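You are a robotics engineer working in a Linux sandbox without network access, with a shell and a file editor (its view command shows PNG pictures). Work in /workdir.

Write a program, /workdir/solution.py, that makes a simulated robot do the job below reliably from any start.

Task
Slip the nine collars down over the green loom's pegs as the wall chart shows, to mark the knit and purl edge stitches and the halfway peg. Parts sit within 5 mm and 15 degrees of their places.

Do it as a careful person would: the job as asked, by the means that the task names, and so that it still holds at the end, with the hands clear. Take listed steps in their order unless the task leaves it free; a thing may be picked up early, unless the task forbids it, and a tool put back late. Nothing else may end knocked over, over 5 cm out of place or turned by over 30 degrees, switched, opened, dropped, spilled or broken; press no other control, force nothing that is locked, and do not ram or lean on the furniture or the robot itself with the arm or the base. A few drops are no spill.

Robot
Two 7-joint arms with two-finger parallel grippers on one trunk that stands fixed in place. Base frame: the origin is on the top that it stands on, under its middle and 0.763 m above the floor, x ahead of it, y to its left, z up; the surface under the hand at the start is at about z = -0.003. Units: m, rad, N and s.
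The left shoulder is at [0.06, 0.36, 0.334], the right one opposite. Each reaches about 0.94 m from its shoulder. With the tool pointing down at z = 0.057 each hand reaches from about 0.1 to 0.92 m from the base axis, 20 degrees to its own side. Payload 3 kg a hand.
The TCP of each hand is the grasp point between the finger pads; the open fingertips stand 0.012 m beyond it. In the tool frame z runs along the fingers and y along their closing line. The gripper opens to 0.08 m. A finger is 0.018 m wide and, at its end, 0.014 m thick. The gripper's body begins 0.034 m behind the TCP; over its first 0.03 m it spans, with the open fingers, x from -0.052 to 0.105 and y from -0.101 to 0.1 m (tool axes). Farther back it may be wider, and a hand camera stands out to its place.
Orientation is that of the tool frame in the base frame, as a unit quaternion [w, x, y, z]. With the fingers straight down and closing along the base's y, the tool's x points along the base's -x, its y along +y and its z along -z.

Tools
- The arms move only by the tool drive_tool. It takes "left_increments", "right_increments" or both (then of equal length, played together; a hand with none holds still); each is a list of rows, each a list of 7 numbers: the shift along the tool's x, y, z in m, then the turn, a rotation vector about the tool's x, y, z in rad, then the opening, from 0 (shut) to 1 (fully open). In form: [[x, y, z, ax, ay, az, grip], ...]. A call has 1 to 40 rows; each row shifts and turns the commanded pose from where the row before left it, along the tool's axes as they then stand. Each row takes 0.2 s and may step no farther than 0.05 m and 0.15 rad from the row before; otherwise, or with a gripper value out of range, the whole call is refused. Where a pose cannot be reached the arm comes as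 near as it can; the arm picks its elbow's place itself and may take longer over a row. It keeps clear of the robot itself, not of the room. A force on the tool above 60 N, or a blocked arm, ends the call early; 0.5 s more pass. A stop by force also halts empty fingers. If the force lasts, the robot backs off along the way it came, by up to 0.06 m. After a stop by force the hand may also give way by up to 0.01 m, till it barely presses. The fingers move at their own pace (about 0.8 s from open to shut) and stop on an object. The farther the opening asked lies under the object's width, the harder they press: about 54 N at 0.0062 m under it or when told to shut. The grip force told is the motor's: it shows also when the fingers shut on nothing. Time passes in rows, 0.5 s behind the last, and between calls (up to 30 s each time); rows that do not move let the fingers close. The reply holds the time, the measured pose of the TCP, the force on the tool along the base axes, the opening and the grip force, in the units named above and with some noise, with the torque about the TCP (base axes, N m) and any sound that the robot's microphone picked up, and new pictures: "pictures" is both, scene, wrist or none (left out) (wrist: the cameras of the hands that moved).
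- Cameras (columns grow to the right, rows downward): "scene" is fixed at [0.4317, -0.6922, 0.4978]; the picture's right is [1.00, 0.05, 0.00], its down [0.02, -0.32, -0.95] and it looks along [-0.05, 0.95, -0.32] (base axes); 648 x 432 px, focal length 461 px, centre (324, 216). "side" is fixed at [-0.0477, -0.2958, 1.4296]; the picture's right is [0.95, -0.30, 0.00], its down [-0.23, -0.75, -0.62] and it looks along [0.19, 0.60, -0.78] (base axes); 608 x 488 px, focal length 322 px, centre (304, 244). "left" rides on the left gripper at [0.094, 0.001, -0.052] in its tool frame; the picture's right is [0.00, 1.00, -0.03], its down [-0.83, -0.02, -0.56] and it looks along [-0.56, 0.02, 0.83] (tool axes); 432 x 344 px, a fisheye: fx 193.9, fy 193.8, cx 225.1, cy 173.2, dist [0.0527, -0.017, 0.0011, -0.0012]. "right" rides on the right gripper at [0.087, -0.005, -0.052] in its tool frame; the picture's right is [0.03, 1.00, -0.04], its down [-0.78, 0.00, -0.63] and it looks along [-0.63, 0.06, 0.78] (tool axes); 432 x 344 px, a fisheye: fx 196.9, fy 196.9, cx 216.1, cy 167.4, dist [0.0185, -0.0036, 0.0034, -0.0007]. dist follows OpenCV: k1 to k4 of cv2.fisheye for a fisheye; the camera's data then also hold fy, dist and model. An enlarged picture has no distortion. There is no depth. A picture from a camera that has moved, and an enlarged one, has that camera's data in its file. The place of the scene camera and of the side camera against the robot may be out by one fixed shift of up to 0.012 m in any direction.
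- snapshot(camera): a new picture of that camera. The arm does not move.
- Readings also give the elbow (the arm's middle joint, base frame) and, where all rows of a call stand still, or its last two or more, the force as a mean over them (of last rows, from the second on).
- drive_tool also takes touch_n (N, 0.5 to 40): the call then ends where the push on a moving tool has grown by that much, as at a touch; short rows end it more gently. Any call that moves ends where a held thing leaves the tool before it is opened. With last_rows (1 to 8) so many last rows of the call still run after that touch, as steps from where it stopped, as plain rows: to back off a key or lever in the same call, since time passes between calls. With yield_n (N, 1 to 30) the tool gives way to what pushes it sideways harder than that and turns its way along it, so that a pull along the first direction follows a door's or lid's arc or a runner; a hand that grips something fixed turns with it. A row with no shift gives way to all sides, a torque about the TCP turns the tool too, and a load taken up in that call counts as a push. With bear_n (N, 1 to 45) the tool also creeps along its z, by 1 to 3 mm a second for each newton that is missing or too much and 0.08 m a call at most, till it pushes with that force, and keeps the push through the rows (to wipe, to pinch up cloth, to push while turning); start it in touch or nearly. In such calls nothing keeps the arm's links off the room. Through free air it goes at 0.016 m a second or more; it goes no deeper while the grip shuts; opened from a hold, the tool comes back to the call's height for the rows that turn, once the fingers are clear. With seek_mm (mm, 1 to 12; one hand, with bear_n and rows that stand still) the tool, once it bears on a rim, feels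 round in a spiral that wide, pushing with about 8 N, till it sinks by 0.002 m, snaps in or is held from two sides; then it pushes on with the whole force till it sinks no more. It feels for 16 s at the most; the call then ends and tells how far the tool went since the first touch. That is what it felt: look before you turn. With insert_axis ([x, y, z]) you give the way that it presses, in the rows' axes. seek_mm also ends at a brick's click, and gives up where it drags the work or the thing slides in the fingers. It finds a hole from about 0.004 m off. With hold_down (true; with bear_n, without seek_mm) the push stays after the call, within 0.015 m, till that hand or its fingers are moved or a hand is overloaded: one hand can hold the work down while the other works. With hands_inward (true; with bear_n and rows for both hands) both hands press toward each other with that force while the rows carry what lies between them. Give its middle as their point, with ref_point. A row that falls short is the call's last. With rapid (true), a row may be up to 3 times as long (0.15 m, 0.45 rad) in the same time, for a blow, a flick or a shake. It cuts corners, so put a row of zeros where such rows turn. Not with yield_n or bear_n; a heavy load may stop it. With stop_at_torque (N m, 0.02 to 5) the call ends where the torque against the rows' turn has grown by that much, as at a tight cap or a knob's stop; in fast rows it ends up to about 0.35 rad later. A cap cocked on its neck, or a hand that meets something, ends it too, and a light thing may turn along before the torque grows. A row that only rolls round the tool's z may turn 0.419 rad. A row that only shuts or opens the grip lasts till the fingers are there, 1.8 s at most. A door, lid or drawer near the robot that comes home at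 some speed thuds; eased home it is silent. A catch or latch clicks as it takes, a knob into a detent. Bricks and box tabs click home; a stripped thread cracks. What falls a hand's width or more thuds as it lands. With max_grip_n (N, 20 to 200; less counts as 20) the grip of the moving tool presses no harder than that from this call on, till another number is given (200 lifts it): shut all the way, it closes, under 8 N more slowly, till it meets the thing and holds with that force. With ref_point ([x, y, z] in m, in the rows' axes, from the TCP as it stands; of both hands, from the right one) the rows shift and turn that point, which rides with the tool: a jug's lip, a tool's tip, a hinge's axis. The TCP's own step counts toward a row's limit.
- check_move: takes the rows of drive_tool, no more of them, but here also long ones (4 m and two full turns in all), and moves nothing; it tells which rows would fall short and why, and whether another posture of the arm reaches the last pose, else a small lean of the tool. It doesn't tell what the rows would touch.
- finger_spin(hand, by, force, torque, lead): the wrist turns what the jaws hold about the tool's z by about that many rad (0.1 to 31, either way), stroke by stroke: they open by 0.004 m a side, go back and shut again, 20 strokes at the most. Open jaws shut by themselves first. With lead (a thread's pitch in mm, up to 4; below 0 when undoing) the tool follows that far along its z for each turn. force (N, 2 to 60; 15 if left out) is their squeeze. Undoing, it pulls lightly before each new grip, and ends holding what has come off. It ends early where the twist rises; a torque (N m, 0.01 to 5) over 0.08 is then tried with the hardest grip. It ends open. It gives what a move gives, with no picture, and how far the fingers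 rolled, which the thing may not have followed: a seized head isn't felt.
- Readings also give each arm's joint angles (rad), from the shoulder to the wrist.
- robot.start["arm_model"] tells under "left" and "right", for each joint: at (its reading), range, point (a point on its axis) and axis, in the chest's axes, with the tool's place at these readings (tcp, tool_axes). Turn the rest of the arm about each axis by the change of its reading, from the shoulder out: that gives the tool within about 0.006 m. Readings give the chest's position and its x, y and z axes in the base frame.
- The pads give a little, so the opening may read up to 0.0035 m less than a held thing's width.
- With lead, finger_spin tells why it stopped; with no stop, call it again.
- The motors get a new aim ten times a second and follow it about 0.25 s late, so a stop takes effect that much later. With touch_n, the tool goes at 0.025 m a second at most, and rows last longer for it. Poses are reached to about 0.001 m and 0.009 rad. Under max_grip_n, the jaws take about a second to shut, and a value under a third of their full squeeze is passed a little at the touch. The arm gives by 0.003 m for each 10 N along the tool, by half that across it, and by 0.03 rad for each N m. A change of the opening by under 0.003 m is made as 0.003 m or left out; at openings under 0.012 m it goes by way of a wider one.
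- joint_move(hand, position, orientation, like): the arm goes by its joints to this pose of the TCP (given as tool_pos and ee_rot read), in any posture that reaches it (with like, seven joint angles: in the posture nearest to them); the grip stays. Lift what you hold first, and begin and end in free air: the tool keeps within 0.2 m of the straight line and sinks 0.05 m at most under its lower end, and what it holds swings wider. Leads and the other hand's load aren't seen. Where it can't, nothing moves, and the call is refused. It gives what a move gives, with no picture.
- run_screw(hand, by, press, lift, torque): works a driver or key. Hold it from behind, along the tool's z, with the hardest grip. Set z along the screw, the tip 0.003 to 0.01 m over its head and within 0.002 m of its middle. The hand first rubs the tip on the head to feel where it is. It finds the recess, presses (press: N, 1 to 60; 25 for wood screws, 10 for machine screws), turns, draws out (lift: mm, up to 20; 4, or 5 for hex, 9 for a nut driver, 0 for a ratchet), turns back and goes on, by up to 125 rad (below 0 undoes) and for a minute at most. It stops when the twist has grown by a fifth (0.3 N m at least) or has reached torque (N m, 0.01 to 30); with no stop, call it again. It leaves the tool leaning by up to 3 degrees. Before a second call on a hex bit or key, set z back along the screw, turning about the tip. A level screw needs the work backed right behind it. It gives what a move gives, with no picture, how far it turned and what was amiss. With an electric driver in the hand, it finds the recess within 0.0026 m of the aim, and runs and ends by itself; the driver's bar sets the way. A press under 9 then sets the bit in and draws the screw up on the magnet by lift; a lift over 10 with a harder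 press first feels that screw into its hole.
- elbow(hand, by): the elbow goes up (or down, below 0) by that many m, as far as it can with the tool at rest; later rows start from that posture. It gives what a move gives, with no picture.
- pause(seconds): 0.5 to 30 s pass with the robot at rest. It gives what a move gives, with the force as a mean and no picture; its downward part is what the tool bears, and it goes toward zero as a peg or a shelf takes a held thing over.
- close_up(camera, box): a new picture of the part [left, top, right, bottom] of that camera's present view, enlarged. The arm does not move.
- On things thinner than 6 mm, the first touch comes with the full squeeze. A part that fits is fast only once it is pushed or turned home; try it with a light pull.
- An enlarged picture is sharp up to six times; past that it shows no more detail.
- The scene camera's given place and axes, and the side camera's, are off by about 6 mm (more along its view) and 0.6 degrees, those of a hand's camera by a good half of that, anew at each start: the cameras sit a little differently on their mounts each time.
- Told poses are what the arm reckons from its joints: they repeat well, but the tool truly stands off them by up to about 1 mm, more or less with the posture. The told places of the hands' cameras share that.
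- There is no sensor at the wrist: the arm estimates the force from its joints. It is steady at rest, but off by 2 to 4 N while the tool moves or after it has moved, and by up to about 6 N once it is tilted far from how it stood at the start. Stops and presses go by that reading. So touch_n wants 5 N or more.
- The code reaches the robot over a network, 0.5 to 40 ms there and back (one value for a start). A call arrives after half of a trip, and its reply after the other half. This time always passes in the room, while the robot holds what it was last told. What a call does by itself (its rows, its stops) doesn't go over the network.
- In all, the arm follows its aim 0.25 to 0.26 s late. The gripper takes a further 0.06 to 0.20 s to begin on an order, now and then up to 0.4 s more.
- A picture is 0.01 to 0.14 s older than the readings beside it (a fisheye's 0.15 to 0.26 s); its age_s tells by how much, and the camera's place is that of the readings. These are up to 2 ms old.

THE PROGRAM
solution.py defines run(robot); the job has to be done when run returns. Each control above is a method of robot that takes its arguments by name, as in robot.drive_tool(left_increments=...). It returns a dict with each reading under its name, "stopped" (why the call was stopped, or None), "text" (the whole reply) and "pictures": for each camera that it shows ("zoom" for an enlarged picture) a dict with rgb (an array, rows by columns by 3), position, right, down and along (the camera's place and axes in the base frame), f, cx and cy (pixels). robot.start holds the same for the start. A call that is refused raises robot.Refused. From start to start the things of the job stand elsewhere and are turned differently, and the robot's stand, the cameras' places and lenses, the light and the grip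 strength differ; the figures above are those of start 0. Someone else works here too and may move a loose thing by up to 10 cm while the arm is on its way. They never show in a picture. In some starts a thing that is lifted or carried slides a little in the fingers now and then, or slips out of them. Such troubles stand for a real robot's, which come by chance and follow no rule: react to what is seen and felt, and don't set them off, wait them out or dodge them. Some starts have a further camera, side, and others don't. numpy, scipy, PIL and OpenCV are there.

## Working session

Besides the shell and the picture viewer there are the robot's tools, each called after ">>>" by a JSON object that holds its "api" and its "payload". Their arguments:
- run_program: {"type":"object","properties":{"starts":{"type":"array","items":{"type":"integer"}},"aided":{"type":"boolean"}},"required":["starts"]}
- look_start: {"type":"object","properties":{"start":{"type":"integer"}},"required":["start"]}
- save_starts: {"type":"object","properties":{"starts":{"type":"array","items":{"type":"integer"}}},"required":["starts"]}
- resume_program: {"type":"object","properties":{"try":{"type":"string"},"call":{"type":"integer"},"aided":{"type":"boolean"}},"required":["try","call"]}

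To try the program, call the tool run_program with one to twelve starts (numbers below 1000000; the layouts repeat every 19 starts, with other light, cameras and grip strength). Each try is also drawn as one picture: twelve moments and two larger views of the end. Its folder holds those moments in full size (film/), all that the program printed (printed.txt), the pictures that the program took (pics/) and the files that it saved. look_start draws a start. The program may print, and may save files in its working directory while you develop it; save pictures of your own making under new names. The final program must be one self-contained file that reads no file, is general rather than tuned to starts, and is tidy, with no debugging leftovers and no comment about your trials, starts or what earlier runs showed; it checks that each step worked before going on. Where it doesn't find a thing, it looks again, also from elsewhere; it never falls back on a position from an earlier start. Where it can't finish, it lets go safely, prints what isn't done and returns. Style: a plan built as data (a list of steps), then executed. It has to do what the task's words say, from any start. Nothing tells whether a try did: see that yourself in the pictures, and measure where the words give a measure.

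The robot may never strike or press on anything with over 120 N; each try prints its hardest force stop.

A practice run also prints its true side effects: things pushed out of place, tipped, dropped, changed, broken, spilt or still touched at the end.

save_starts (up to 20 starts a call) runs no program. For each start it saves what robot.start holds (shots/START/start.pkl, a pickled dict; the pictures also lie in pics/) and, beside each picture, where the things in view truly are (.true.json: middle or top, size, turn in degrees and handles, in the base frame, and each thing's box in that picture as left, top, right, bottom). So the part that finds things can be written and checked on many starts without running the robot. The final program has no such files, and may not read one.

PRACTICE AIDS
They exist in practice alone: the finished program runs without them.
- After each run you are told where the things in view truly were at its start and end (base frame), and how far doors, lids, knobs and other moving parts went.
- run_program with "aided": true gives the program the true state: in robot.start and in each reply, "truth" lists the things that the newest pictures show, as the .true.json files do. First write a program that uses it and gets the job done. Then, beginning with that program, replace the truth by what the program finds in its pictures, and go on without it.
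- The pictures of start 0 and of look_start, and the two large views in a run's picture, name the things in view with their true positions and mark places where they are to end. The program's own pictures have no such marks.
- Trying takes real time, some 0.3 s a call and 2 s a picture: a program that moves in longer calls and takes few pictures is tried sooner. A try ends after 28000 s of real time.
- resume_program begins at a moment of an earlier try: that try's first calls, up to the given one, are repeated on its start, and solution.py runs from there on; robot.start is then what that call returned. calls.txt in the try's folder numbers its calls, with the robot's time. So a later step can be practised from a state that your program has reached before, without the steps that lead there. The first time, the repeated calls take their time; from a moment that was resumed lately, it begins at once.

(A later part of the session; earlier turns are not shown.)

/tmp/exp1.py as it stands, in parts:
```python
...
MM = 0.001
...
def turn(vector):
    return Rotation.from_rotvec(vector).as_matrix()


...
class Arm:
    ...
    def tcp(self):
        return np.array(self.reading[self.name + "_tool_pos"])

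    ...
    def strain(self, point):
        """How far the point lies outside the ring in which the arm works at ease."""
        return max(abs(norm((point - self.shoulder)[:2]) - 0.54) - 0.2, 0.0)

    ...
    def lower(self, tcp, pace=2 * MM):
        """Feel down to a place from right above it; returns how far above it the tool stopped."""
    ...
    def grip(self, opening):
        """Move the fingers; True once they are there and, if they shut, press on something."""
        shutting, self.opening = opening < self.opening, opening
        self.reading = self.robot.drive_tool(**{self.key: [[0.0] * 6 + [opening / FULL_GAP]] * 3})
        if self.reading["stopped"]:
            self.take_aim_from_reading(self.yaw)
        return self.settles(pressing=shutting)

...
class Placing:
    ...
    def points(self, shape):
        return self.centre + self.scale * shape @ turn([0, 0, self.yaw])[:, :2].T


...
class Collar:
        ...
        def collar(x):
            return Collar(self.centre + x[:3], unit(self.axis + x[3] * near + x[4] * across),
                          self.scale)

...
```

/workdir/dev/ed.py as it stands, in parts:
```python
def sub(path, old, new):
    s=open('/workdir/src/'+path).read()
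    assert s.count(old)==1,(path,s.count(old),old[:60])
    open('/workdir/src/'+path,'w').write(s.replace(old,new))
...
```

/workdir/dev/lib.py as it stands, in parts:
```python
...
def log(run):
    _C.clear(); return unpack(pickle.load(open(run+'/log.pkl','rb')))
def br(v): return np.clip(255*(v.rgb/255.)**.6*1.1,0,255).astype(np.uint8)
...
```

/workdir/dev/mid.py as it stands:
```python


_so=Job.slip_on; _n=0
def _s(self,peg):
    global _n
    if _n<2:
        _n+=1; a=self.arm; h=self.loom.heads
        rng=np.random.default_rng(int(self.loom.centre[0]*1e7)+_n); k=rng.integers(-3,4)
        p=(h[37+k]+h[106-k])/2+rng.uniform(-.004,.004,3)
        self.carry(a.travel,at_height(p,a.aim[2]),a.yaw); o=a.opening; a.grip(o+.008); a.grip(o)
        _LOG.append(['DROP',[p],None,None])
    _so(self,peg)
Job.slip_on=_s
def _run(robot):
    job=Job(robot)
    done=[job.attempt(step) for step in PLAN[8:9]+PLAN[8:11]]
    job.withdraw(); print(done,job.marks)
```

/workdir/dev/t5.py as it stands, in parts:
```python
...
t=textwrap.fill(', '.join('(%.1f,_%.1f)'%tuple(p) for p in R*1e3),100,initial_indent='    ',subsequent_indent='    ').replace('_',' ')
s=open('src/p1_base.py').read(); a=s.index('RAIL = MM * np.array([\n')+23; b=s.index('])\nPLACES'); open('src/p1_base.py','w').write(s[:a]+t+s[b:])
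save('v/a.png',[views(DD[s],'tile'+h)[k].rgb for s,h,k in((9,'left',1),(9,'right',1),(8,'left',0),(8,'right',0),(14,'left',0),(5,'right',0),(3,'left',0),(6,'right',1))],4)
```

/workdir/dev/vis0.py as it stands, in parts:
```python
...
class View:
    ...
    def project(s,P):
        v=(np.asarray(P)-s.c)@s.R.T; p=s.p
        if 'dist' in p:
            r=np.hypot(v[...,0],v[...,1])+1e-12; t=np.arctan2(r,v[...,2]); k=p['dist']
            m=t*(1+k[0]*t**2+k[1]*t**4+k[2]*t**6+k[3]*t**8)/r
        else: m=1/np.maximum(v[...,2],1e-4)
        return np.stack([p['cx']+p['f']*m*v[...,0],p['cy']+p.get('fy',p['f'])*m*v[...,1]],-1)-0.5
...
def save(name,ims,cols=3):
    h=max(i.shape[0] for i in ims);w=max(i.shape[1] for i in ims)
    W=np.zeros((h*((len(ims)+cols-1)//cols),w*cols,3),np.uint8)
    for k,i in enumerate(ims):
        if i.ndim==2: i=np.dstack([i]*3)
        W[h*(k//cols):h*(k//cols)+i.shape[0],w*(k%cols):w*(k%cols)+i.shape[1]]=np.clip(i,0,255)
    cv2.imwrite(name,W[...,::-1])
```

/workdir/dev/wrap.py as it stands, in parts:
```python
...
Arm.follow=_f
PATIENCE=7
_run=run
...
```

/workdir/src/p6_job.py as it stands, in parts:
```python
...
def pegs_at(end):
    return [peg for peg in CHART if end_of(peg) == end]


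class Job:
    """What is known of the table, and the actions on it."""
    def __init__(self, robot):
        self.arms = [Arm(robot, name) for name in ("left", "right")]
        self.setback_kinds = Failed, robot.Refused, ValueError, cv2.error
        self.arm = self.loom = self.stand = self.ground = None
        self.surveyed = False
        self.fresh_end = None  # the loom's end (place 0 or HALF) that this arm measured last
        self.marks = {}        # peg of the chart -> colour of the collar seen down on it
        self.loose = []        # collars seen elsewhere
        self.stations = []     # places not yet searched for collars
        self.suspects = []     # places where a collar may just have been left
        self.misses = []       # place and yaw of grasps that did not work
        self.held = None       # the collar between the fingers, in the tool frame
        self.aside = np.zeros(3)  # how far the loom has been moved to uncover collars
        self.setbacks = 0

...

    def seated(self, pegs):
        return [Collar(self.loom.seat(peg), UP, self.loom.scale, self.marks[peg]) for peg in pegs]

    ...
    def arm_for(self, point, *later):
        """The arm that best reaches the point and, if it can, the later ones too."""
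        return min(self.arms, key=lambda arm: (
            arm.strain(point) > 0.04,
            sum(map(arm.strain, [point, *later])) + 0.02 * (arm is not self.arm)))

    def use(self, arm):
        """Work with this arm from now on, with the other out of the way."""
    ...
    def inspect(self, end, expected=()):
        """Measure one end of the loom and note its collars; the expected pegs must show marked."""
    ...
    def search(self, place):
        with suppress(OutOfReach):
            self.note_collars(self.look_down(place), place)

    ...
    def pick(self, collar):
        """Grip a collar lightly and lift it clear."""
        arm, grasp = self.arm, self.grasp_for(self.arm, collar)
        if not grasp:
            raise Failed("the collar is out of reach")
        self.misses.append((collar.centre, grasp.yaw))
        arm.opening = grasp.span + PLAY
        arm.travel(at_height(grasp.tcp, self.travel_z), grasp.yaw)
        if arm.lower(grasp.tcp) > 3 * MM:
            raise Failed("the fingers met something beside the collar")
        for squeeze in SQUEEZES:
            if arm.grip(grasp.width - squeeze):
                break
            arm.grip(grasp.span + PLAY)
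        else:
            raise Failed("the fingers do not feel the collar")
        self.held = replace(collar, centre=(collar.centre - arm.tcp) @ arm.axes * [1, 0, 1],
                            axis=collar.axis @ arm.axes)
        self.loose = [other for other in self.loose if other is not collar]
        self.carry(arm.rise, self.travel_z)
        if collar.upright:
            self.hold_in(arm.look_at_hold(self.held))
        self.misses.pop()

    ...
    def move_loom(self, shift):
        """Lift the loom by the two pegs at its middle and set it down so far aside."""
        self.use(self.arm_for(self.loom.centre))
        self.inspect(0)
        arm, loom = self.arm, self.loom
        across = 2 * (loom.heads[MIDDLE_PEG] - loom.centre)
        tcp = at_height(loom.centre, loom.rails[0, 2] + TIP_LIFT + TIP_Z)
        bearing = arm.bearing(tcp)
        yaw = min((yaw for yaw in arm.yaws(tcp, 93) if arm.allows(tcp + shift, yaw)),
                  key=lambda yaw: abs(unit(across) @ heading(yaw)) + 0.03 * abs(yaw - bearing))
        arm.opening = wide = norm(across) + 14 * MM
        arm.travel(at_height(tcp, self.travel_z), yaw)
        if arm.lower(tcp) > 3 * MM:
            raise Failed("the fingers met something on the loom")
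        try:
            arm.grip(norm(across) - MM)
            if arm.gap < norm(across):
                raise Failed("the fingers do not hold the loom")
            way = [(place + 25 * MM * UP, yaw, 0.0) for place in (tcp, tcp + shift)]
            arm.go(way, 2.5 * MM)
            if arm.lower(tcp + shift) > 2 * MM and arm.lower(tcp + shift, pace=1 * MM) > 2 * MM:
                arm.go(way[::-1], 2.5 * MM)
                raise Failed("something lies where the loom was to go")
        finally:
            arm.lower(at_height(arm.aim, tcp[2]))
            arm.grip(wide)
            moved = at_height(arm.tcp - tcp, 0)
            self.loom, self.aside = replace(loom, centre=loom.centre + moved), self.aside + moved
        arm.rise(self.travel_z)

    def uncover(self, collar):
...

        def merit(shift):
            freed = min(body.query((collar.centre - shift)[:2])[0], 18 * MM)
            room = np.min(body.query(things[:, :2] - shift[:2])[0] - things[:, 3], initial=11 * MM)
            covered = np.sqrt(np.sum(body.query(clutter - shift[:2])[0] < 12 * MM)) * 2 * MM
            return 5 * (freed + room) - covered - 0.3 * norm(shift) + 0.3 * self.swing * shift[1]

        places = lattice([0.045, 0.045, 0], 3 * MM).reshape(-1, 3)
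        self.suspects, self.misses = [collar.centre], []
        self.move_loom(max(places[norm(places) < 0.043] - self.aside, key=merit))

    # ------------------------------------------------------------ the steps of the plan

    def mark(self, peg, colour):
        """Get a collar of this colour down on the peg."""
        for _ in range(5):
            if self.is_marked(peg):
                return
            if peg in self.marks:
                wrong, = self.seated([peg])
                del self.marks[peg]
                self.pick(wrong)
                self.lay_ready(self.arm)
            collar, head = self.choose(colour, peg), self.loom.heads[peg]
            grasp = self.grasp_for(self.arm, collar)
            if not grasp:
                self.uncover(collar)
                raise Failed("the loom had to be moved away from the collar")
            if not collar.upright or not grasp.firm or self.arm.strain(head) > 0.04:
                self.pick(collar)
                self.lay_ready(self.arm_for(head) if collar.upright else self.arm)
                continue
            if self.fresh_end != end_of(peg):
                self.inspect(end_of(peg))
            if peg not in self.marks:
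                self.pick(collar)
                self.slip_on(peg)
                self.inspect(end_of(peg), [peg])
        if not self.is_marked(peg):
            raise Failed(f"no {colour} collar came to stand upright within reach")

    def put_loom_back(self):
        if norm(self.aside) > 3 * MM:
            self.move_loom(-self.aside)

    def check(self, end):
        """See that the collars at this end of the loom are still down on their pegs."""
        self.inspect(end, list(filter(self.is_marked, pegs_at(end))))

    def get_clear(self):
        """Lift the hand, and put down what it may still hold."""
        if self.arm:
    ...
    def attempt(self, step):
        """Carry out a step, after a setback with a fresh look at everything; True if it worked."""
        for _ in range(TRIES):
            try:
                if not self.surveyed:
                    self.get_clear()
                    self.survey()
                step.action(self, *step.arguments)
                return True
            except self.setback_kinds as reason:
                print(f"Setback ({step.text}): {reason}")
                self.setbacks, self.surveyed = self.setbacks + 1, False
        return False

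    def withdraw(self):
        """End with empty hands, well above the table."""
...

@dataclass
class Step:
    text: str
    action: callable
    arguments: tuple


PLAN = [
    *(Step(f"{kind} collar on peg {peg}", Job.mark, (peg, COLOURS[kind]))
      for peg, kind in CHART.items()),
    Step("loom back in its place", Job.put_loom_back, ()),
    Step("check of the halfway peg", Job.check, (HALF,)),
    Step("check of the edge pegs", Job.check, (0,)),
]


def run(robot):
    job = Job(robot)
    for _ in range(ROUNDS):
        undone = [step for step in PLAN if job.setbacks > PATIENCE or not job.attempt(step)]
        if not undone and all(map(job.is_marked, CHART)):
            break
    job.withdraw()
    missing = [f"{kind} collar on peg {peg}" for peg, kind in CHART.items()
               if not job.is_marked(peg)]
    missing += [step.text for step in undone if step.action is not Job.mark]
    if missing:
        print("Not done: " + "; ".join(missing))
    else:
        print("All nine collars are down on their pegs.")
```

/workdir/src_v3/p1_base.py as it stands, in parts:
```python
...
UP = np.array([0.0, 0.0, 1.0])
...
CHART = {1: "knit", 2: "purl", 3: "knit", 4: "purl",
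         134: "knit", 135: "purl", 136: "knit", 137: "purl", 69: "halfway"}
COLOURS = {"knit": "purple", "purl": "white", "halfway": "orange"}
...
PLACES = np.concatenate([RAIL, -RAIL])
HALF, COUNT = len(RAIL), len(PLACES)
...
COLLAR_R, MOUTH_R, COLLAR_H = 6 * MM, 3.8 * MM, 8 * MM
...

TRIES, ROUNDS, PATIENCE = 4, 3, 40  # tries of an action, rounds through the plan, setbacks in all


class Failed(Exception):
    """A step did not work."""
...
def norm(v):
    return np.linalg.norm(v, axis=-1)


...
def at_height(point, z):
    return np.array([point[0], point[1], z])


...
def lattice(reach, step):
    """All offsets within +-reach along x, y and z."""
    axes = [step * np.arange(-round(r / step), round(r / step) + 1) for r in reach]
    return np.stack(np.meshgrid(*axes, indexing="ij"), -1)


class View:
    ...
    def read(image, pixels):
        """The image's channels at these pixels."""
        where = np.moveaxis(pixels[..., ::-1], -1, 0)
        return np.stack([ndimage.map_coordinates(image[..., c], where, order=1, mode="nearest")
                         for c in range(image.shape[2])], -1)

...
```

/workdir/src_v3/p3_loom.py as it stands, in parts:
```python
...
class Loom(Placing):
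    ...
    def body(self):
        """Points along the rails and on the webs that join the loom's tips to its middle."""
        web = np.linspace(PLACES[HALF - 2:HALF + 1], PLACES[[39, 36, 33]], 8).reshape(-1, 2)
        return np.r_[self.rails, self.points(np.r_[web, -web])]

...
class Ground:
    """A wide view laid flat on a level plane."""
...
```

```bash
cd /workdir/dev && python3 - <<'E'
from lib import *
import re
for run in ['../runs/053_start10']:
  L=log(run)
  for i,(n,a,r,x) in enumerate(L):
    if n=='stop': 
        m=re.search(r'stops so far.*',a[3]); print(i,m and m[0])
L=log('../runs/053_start13')
for i,(n,a,r,x) in enumerate(L):
    if n in('grip','lower'): print(i,n,np.round(np.array(a[1])*1000,1),r if n=='grip' else round(r*1000,1),round(x[0]*1000,1),x[1],x[2],np.round(x[3]*1000,1))
E
cd ..; grep -l "stops so far" runs/*/printed.txt | head; ls runs/053_start13/film runs/053_start13/pics | head -40
```

```text
72 None
74 None
145 None
147 None
236 None
318 None
320 None
322 None
343 None
346 stops so far: 4, the hardest at 149 N
348 stops so far: 4, the hardest at 149 N
350 stops so far: 4, the hardest at 149 N
373 stops so far: 7, the hardest at 149 N
376 stops so far: 8, the hardest at 187 N
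397 stops so far: 8, the hardest at 187 N
401 stops so far: 11, the hardest at 187 N
403 stops so far: 12, the hardest at 187 N
16 lower [258.5 -84.7  19.6] 0.3 16.5 0.0 52.8 [258.3 -85.   19.9]
17 grip 10.5 True 10.6 26.7 56.6 [258.3 -85.   19.8]
19 grip 18.5 True 18.8 0.0 62.4 [400.6  28.4  51.8]
20 grip 10.5 False 10.6 0.1 76.1 [400.6  28.4  51.8]
25 lower [379.6 150.3   7.9] 1.0 10.6 0.0 89.7 [379.7 150.4   8.9]
26 grip 22.5 True 22.7 0.0 91.0 [379.7 150.3   8.3]
42 lower [402.2  27.8  16. ] 1.1 16.0 0.0 147.3 [402.7  27.5  17.1]
43 grip 8.7 True 9.2 3.5 151.1 [402.7  27.3  17.1]
45 lower [420.9 -87.4  20.3] -0.6 9.1 3.3 161.2 [420.1 -87.3  19.7]
46 grip 20.7 True 21.1 0.0 162.6 [420.1 -87.3  19.6]
56 lower [413.4 -60.5   7.1] 0.5 16.1 0.0 193.5 [413.2 -60.6   7.6]
57 grip 10.5 False 10.1 0.1 207.2 [413.2 -60.6   7.6]
58 grip 16.1 True 16.1 0.0 208.5 [413.2 -60.6   7.6]
59 grip 10.2 False 10.1 0.1 222.2 [413.2 -60.6   7.6]
60 grip 16.1 True 16.1 0.1 223.5 [413.2 -60.6   7.6]
61 grip 10.4 False 10.1 0.0 237.2 [413.2 -60.6   7.6]
62 grip 16.1 True 16.1 0.0 238.5 [413.2 -60.6   7.6]
63 grip 9.8 False 10.1 0.0 252.2 [413.2 -60.6   7.6]
64 grip 16.1 True 16.1 0.1 253.5 [413.2 -60.6   7.6]
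81 lower [ 423.9 -132.5    7.5] 1.6 16.0 0.0 309.3 [ 423.9 -132.1    9.1]
82 grip 10.5 True 10.6 1.4 313.1 [ 423.9 -132.1    9.2]
84 grip 18.5 True 18.6 0.0 318.9 [371.2  47.7  52.4]
85 grip 10.5 False 10.6 0.1 332.6 [371.2  47.7  52.4]
90 lower [382.2 132.6   9.5] 0.9 10.6 0.1 346.2 [382.2 132.8  10.4]
91 grip 22.5 True 22.5 0.1 347.9 [382.2 132.8  10.3]
144 lower [397.5  30.7  18.1] -0.2 42.0 0.1 546.3 [397.3  31.   17.9]
145 grip 27.4 False 32.3 29.8 560.5 [397.3  30.9  17.8]
146 lower [388.5  72.7  18.1] 7.7 32.6 29.9 572.3 [391.2  75.8  25.8]
147 lower [388.5  72.7  18.1] 6.1 32.3 30.2 574.0 [389.8  74.5  24.2]
149 lower [397.5  30.7  18.1] 5.2 32.3 29.9 585.6 [397.1  30.7  23.3]
151 grip 42.4 True 42.4 0.1 587.4 [396.8  30.4  23.3]
runs/036_start109/printed.txt
runs/053_start13/film:
00_0s.png
01_43s.png
02_82s.png
03_134s.png
04_215s.png
05_329s.png
06_452s.png
07_623s.png
08_772s.png
09_953s.png
10_1116s.png
11_1314s.png

runs/053_start13/pics:
000_left.json
000_left.png
000_right.json
000_right.png
000_scene.json
000_scene.png
000_side.json
000_side.png
006_zoom.json
006_zoom.png
007_zoom.json
007_zoom.png
010_left.json
010_left.png
015_zoom.json
015_zoom.png
019_zoom.json
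019_zoom.png
023_zoom.json
023_zoom.png
027_zoom.json
027_zoom.png
031_zoom.json
031_zoom.png
036_zoom.json
```

View /workdir/runs/053_start13/film.png

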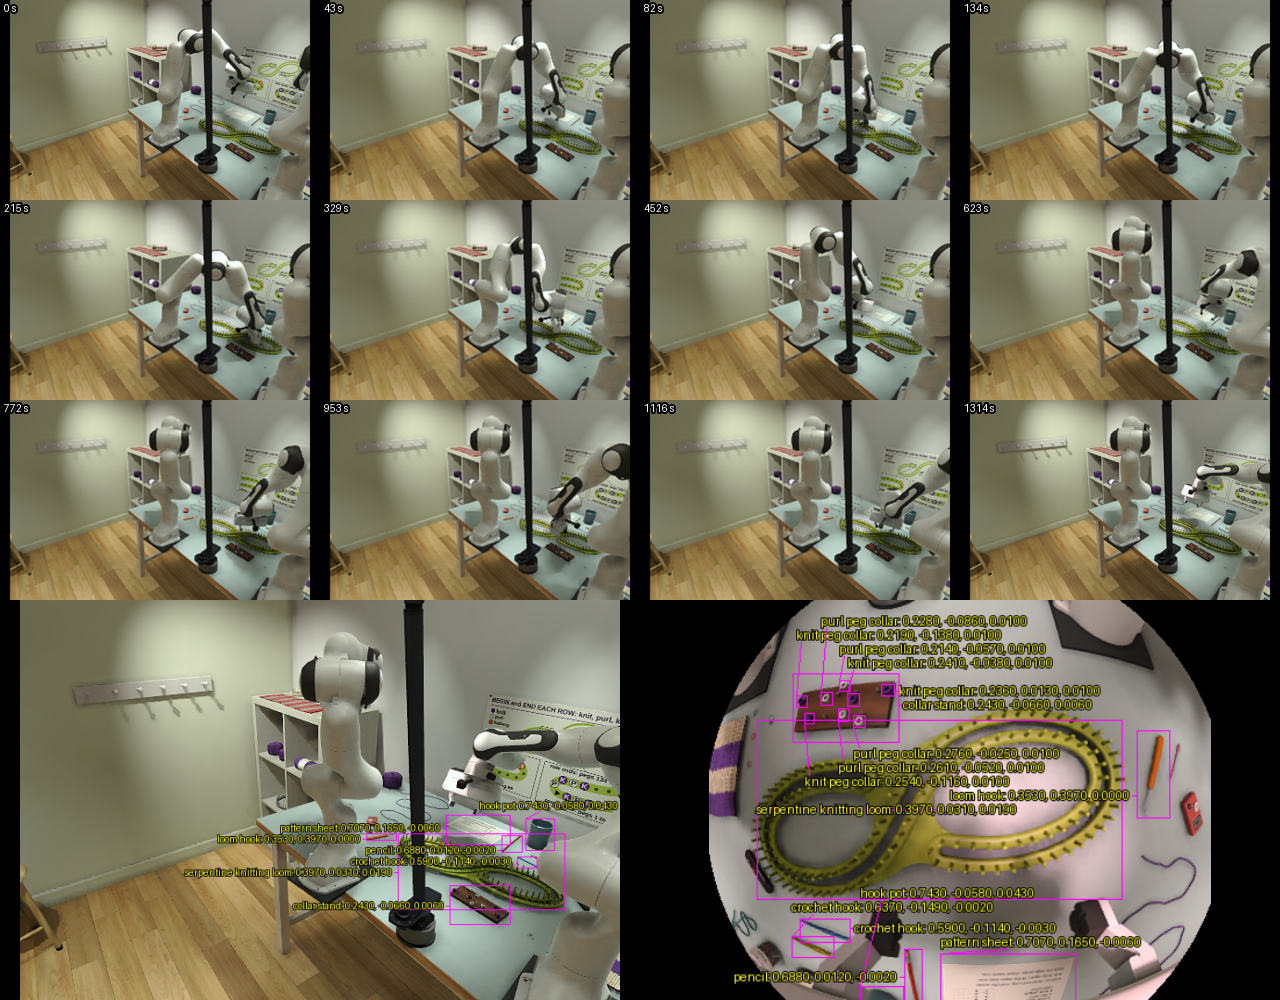

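```bash
cd /workdir/dev && cat vis0.py | head -30; ls; cat > fp.py <<'E'
from lib import *
tiles=[]
for run in sys.argv[1:]:
    L=log(run)
    view=[e for e in L if e[0]=='find_loom'][0][1][0]
    mp=[e for e in L if e[0]=='measure_pegs']
    loom=[e for e in mp if e[1][3][2]<4*MM][0][1][1]
    u,v=np.meshgrid(np.arange(-110,110,.4),np.arange(-90,90,.4))
    P=loom.points(np.stack([u,v],-1)*MM); P[...,2]=loom.table_z+8*MM
    px=view.project(P).astype(np.float32)
    im=cv2.remap(br(view),px[...,0],px[...,1],cv2.INTER_CUBIC)
    b=((loom.body-loom.centre)@turn([0,0,loom.yaw]))[:,:2]/loom.scale/MM
    for p in b: cv2.circle(im,(int((p[0]+110)/.4),int((p[1]+90)/.4)),2,(255,0,0),-1)
    tiles.append(im)
from PIL import Image
Image.fromarray(np.vstack([np.hstack(tiles[:2]),np.hstack(tiles[2:4])])).save('/workdir/v/a.png')
E
python3 fp.py ../runs/053_start10 ../runs/053_start13 ../runs/053_start0 ../runs/053_start2
```

```text
import numpy as np, cv2, pickle, glob
from scipy.spatial.transform import Rotation as Rot
from scipy import ndimage as ndi
np.set_printoptions(precision=4,suppress=True,linewidth=170)
class View:
    def __init__(s,p):
        s.p=p; s.rgb=p['rgb']; s.R=np.array([p['right'],p['down'],p['along']]); s.c=np.array(p['position']); s._g=None
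        s.R=Rot.from_matrix(s.R).as_matrix()
    def project(s,P):
        v=(np.asarray(P)-s.c)@s.R.T; p=s.p
        if 'dist' in p:
            r=np.hypot(v[...,0],v[...,1])+1e-12; t=np.arctan2(r,v[...,2]); k=p['dist']
            m=t*(1+k[0]*t**2+k[1]*t**4+k[2]*t**6+k[3]*t**8)/r
        else: m=1/np.maximum(v[...,2],1e-4)
        return np.stack([p['cx']+p['f']*m*v[...,0],p['cy']+p.get('fy',p['f'])*m*v[...,1]],-1)-0.5
    def ray(s,uv):
        uv=np.asarray(uv,float)+0.5; d=np.stack([(uv[...,0]-s.p['cx'])/s.p['f'],(uv[...,1]-s.p['cy'])/s.p['f'],np.ones(uv.shape[:-1])],-1)@s.R
        return d/np.linalg.norm(d,axis=-1,keepdims=True)
    def plan(s,xs,ys,z):
        P=np.stack([*np.meshgrid(xs,ys,indexing='ij'),np.full((len(xs),len(ys)),z)],-1)
        uv=s.project(P).astype(np.float32); return cv2.remap(s.rgb,uv[...,0],uv[...,1],cv2.INTER_LINEAR)
    def grad(s):
        if s._g is None:
            L=np.log(cv2.GaussianBlur(s.rgb.astype(np.float32),(0,0),1.0)+20)
            s._g=np.dstack([cv2.Sobel(L,-1,1,0,scale=1/8),cv2.Sobel(L,-1,0,1,scale=1/8)])
        return s._g
    def edge(s,uv,n):
        g=s.grad(); sh=uv.shape[:-1]; u=uv.reshape(-1,2)
        G=np.stack([ndi.map_coordinates(g[...,i],[u[:,1],u[:,0]],order=1) for i in range(6)],-1).reshape(*sh,2,3)
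        a=((G[...,0,:]*n[...,:1]+G[...,1,:]*n[...,1:])**2).sum(-1); t=(G**2).sum((-1,-2))
D.pkl
LO.pkl
M.npy
P.npy
R.pkl
T.pkl
base0.py
brief.py
c1.py
c2.py
c3.py
c4.py
c5.py
c6.py
c7.py
c8.py
c9.py
cl.py
drop.py
e1.py
e2.py
e3.py
e4.py
ed.py
fin.py
h2.py
he.npy
hv.py
lib.py
m1.py
m2.py
m3.py
m4.py
m5.py
mid.py
mont.py
ph.py
ph2.py
phys1.py
phys2.py
phys3.py
pk.npy
pp.py
rel.py
res.py
res69.py
s1.py
s2.py
s3.py
s4.py
s5.py
s6.py
s7.py
s8.py
sh.py
show.py
slot.py
st.py
t1.py
t2.py
t3.py
t4.py
t5.py
t6.py
v1.py
vis0.py
wrap.py
x.npy
```

View /workdir/v/a.png

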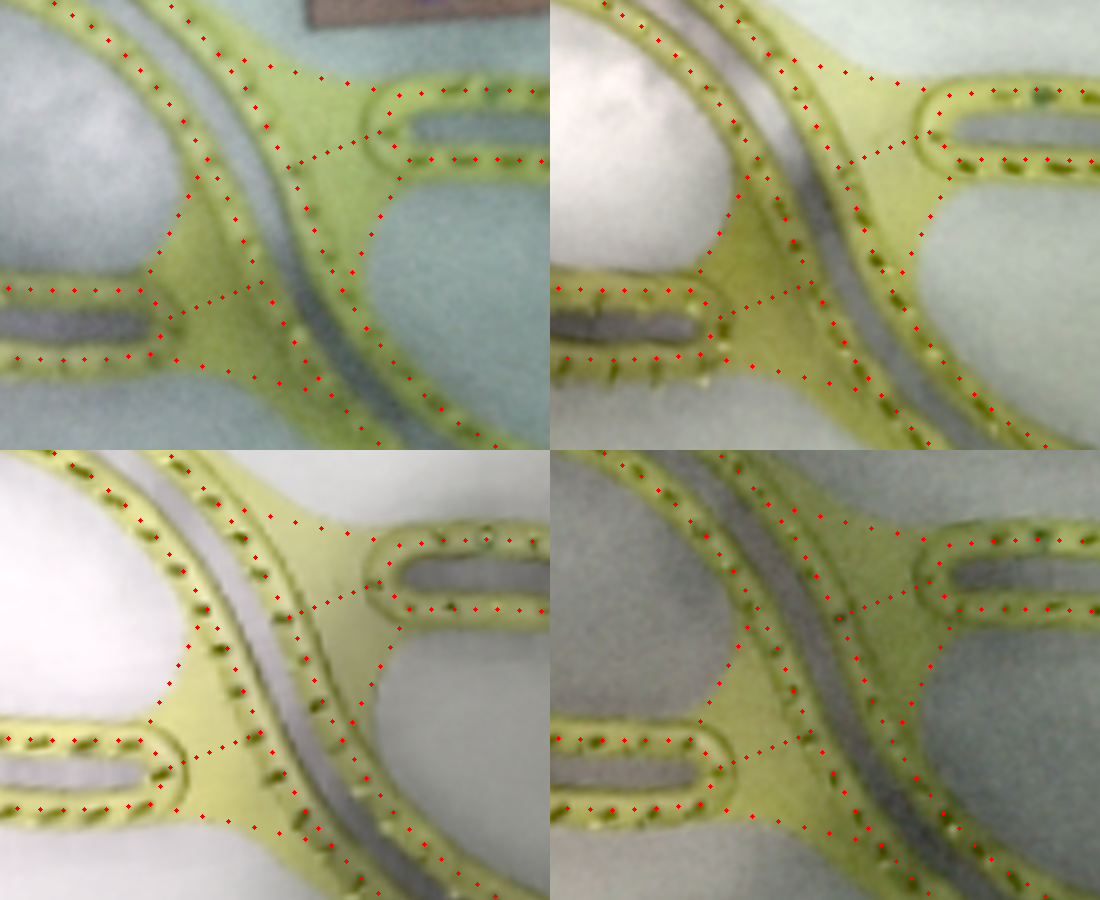

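```bash
cd /workdir && awk '$2>555 && $2<590' runs/053_start13/calls.txt; cat > solution.py <<'E'
def run(robot):
    print([line for line in robot.start["text"].splitlines() if "stop" in line or "time_s" in line])
E
```

```text
447 555.6 s pause
448 556.8 s pause
449 558.0 s pause
450 559.3 s pause
451 560.5 s pause
452 566.8 s drive_tool
453 568.0 s pause
454 571.3 s drive_tool
455 572.3 s pause
456 572.9 s drive_tool
457 574.0 s pause
458 579.7 s drive_tool
459 580.9 s pause
460 584.5 s drive_tool
461 585.6 s pause
462 587.4 s drive_tool
463 588.5 s drive_tool
```

>>> {"api": "resume_program", "payload": {"try": "053_start13", "call": 454}}

```text
start 13: the program ran to its end; ended at 571 s after 0 calls; force stops 0; side effects: loom is still touched; picture: runs/054_start13/film.png
truly, at the start (base frame, m): serpentine knitting loom middle [0.394, 0.033, 0.012], turned -97.0 degrees; bead jar lid middle [0.683, -0.318, 0.083], turned -137.0 degrees; bead jar middle [0.683, -0.318, 0.041], turned -137.0 degrees; notions dish middle [0.744, -0.219, 0.01], turned -74.0 degrees; lamp key middle [0.492, -0.28, 0.007], slid to -0.0 (shut 0.0, open 0.001); lamp remote middle [0.495, -0.276, 0.0], turned -139.0 degrees; spot key middle [0.475, -0.294, 0.007], slid to -0.0 (shut 0.0, open 0.001); crochet hook middle [0.637, -0.149, -0.002], turned -101.0 degrees; leftover yarn middle [0.646, -0.469, 0.013]; pattern sheet middle [0.707, 0.165, -0.006], its own corners [[0.639, 0.274, -0.006], [0.627, 0.064, -0.006], [0.774, 0.055, -0.006], [0.787, 0.265, -0.006]], 100% lying open; pencil middle [0.688, 0.012, -0.002], turned -1.0 degrees; crochet hook middle [0.59, -0.114, -0.003], turned -101.0 degrees; hook pot middle [0.743, -0.058, 0.043], turned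 -94.0 degrees; coil stitch marker middle [0.33, -0.044, 0.006], turned -97.0 degrees; winder spindle middle [0.62, -0.626, 0.074], turned to 0.0 degrees (shut 0.0, open 360.0); loom hook middle [0.353, 0.397, 0.0], turned -25.0 degrees
truly, at the end (base frame, m): serpentine knitting loom middle [0.389, 0.074, 0.016], turned -98.0 degrees; purl peg collar middle [0.276, -0.025, 0.01], turned -48.0 degrees; purl peg collar middle [0.261, -0.052, 0.01], turned 55.0 degrees; knit peg collar middle [0.254, -0.116, 0.01], turned -80.0 degrees; coil stitch marker middle [0.324, -0.004, 0.013], turned -70.0 degrees; collar stand middle [0.243, -0.066, 0.006], turned -97.0 degrees; crochet hook middle [0.59, -0.114, -0.003], turned -101.0 degrees; pencil middle [0.688, 0.012, -0.002], turned -1.0 degrees; crochet hook middle [0.637, -0.149, -0.002], turned -101.0 degrees; pattern sheet middle [0.707, 0.165, -0.006], its own corners [[0.639, 0.274, -0.006], [0.627, 0.064, -0.006], [0.774, 0.055, -0.006], [0.787, 0.265, -0.006]], 100% lying open; loom hook middle [0.353, 0.397, 0.0], turned -25.0 degrees; lamp remote middle [0.495, -0.276, 0.0], turned -139.0 degrees; lamp key middle [0.492, -0.28, 0.007], slid to -0.0 (shut 0.0, open 0.001); ring stitch marker middle [0.297, -0.289, -0.005], turned 9.0 degrees; hook pot middle [0.743, -0.058, 0.043], turned -94.0 degrees; spot key middle [0.475, -0.294, 0.007], slid to -0.0 (shut 0.0, open 0.001)
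truly, parts that move: lamp key slides from 0 (shut) to 1 (open) mm: -0 at the start, -0 to -0 on the way, -0 at the end; spot key slides from 0 (shut) to 1 (open) mm: -0 at the start, -0 to -0 on the way, -0 at the end; winder spindle turns from 0 (shut) to 360 (open) degrees: 0 at the start, 0 to 0 on the way, 0 at the end; reset key slides from 0 (shut) to 1 (open) mm: -0 at the start, -0 to -0 on the way, -0 at the end; count key slides from 0 (shut) to 1 (open) mm: -0 at the start, -0 to -0 on the way, -0 at the end
['time_s: 571.3']
```

```bash
cd /workdir && cat dev/ed.py && cp -r src src_v3b && cd dev && python3 - <<'E'
from ed import *
import os
os.chdir('/workdir')
def rep(f,a,b):
    s=open(f).read(); assert s.count(a)==1,(f,a,s.count(a)); open(f,'w').write(s.replace(a,b))
rep('src/p3_loom.py','''np.linspace(PLACES[HALF - 2:HALF + 1], PLACES[[39, 36, 33]], 8).reshape(-1, 2)''',
 '''np.linspace(PLACES[HALF - 2:HALF + 1, None], PLACES[33:40], 8).reshape(-1, 2)''')
f='src/p6_job.py'
rep(f,'''        """Lift the loom by the two pegs at its middle and set it down so far aside."""
        self.use(self.arm_for(self.loom.centre))
        self.inspect(0)
        arm, loom = self.arm, self.loom
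''','''        """Lift the loom by the two pegs at its middle and set it down so far aside.

        While a collar could be under it, it is let go just above the table, not pressed down.
        """
        self.use(self.arm_for(self.loom.centre))
        self.inspect(0)
        arm, loom, self.checked = self.arm, self.loom, set()
        spare = 0.0 if all(map(self.is_marked, CHART)) else 1.7 * COLLAR_R * loom.scale
''')
rep(f,'''            if arm.lower(tcp + shift) > 2 * MM and arm.lower(tcp + shift, pace=1 * MM) > 2 * MM:
''','''            if arm.lower(tcp + shift + spare * UP) > 3 * MM:
''')
rep(f,'''arm.lower(at_height(arm.aim, tcp[2]))
            arm.grip(wide)''','''arm.lower(at_height(arm.aim, tcp[2] + spare))
            arm.grip(wide)''')
s=open(f).read()
a=s.index("        def merit(shift):"); b=s.index("    # ------------------------------------------------------------ the steps of the plan")
s=s[:a]+'''        def frees(shift):
            room = body.query(things[:, :2] - shift[:2])[0] - things[:, 3]
            return body.query((collar.centre - shift)[:2])[0] > 22 * MM and (room > 11 * MM).all()

        def cost(shift):
            covered = np.sqrt(np.sum(body.query(clutter - shift[:2])[0] < 12 * MM)) * Ground.STEP
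            return 4 * covered + norm(shift) - 0.7 * self.swing * shift[1]

        places = lattice([0.08, 0.08, 0], 4 * MM).reshape(-1, 3)
        shifts = list(filter(frees, places[norm(places) < 0.08] - self.aside))
        if not shifts:
            raise Failed("there is no room to move the loom away from the collar")
        self.suspects, self.misses = [collar.centre], []
        self.move_loom(min(shifts, key=cost))

'''+s[b:]
a=s.index("@dataclass\nclass Step:")
s=s[:a]+'''@dataclass
class Step:
    text: str
    action: callable
    test: callable
    arguments: tuple = ()

    def is_done(self, job):
        return self.test(job, *self.arguments)


PLAN = [
    *(Step(f"{kind} collar on peg {peg}", Job.mark, Job.is_marked, (peg,))
      for peg, kind in CHART.items()),
    Step("loom back in its place", Job.put_loom_back, Job.is_loom_back),
    Step("check of the halfway peg", Job.check, Job.is_checked, (HALF,)),
    Step("check of the edge pegs", Job.check, Job.is_checked, (0,)),
]


def run(robot):
    job = Job(robot)
    for step in PLAN * ROUNDS:
        if not step.is_done(job):
            job.attempt(step)
    job.withdraw()
    undone = [step.text for step in PLAN if not step.is_done(job)]
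    if undone:
        print("Not done: " + "; ".join(undone))
    else:
        print("All nine collars are down on their pegs.")
'''
open(f,'w').write(s)
rep(f,'''    def mark(self, peg, colour):
        """Get a collar of this colour down on the peg."""
''','''    def mark(self, peg):
        """Get a collar of the chart's colour down on the peg."""
        colour = COLOURS[CHART[peg]]
''')
rep(f,'''        if norm(self.aside) > 3 * MM:
            self.move_loom(-self.aside)
''','''        self.move_loom(-self.aside)
''')
rep(f,'''pegs_at(end))))

    def get_clear''','''pegs_at(end))))
        self.checked.add(end)

    def get_clear''')
rep(f,'''    def seated(self, pegs):''','''    def is_checked(self, end):
        return end in self.checked

    def is_loom_back(self):
        return norm(self.aside) < 5 * MM

    def seated(self, pegs):''')
rep(f,'''        self.loose = []        # collars seen elsewhere
''','''        self.checked = set()   # the loom's ends looked over since anything was last handled
        self.loose = []        # collars seen elsewhere
''')
rep(f,'''        self.misses.append((collar.centre, grasp.yaw))
''','''        self.misses.append((collar.centre, grasp.yaw))
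        self.checked.clear()
''')
rep(f,'''        arm, loom, self.checked = self.arm, self.loom, set()
''','''        self.checked.clear()
        arm, loom = self.arm, self.loom
''')
rep(f,'''        """Carry out a step, after a setback with a fresh look at everything; True if it worked."""
        for _ in range(TRIES):
''','''        """Carry out a step; after a setback, try again with a fresh look at everything."""
        for _ in range(STEP_TRIES if self.setbacks < PATIENCE else 1):
''')
rep(f,'''                step.action(self, *step.arguments)
                return True
''','''                step.action(self, *step.arguments)
                return
''')
rep(f,'''self.setbacks + 1, False
        return False
''','''self.setbacks + 1, False
''')
rep('src/p1_base.py','''TRIES, ROUNDS, PATIENCE = 4, 3, 40  # tries of an action, rounds through the plan, setbacks in all
''','''TRIES, STEP_TRIES, ROUNDS = 4, 6, 3  # tries of a move, of a step and of the whole plan
PATIENCE = 30  # after so many setbacks, a step gets only one try in a round
''')
E
cd /workdir && cat dev/slot.py dev/drop.py; sed -i 's/^PATIENCE=7/PATIENCE=7; ROUNDS=2/' dev/wrap.py; python3 - <<'E'
s=open('/workdir/dev/mid.py').read()
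s=s[:s.index('def _run')]+'PLAN=PLAN[8:11]; PATIENCE=10\n'
open('/workdir/dev/mid.py','w').write(s)
E
cat src/p*.py dev/wrap.py dev/mid.py > solution.py; python3 -c "import ast;ast.parse(open('solution.py').read())"; python3 -m pyflakes solution.py 2>/dev/null | head
```

```text
def sub(path, old, new):
    s=open('/workdir/src/'+path).read()
    assert s.count(old)==1,(path,s.count(old),old[:60])
    open('/workdir/src/'+path,'w').write(s.replace(old,new))
def block(path, start, end, new):
    s=open('/workdir/src/'+path).read()
    assert s.count(start)==1,(path,s.count(start),start)
    i=s.index(start); j=s.index(end,i+len(start)) if end else len(s)
    open('/workdir/src/'+path,'w').write(s[:i]+new+s[j:])


PATIENCE=6
_so=Job.slip_on; _n=0
def _s(self,peg):
    global _n
    if peg==3 and _n<1:
        _n+=1; a=self.arm; h=self.loom.heads
        k=int(self.loom.centre[0]*1e7)%3
        p=[(h[2]+h[135])/2,(h[5]+h[132])/2,(h[1]+h[136])/2][k]
        self.carry(a.travel,at_height(p,a.aim[2]),a.yaw); a.lower(at_height(p,p[2]+.017)); o=a.opening; a.grip(o+.008); a.opening=o; a.rise(self.travel_z)
        _LOG.append(['DROP',[p],None,None]); print('drop at',p.round(3))
    _so(self,peg)
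Job.slip_on=_s


PATIENCE=9
_so=Job.slip_on; _rng=None; _when=None
def _s(self,peg):
    global _rng,_when
    if _rng is None:
        _rng=np.random.default_rng(int(self.loom.centre[0]*1e7)); _when=set(_rng.choice(list(CHART),2,replace=False))
    if peg in _when:
        _when.discard(peg); a=self.arm; f=min(_rng.uniform(0,1.4),1)
        p=a.aim+f*(at_height(self.loom.heads[peg],a.aim[2])-a.aim)+at_height(_rng.normal(0,.002,2),0)
        self.carry(a.travel,p,a.yaw); o=a.opening; a.grip(o+.008); a.opening=o
        _LOG.append(['DROP',[p],None,None]); print('drop at',p.round(3))
    _so(self,peg)
Job.slip_on=_s
```

```bash
cd /workdir/dev && python3 - <<'E'
from ed import *
sub('p6_job.py','''            room = body.query(things[:, :2] - shift[:2])[0] - things[:, 3]
            return body.query((collar.centre - shift)[:2])[0] > 22 * MM and (room > 11 * MM).all()
''','''            return (body.query((collar.centre - shift)[:2])[0] > 22 * MM
                    and (body.query(things[:, :2] - shift[:2])[0] > things[:, 3] + 11 * MM).all()
                    and self.arm.strain(self.loom.centre + shift) < 0.03)
''')
E
cd /workdir; cat src/p*.py dev/wrap.py dev/mid.py > solution.py
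```

```text
(no output)
```

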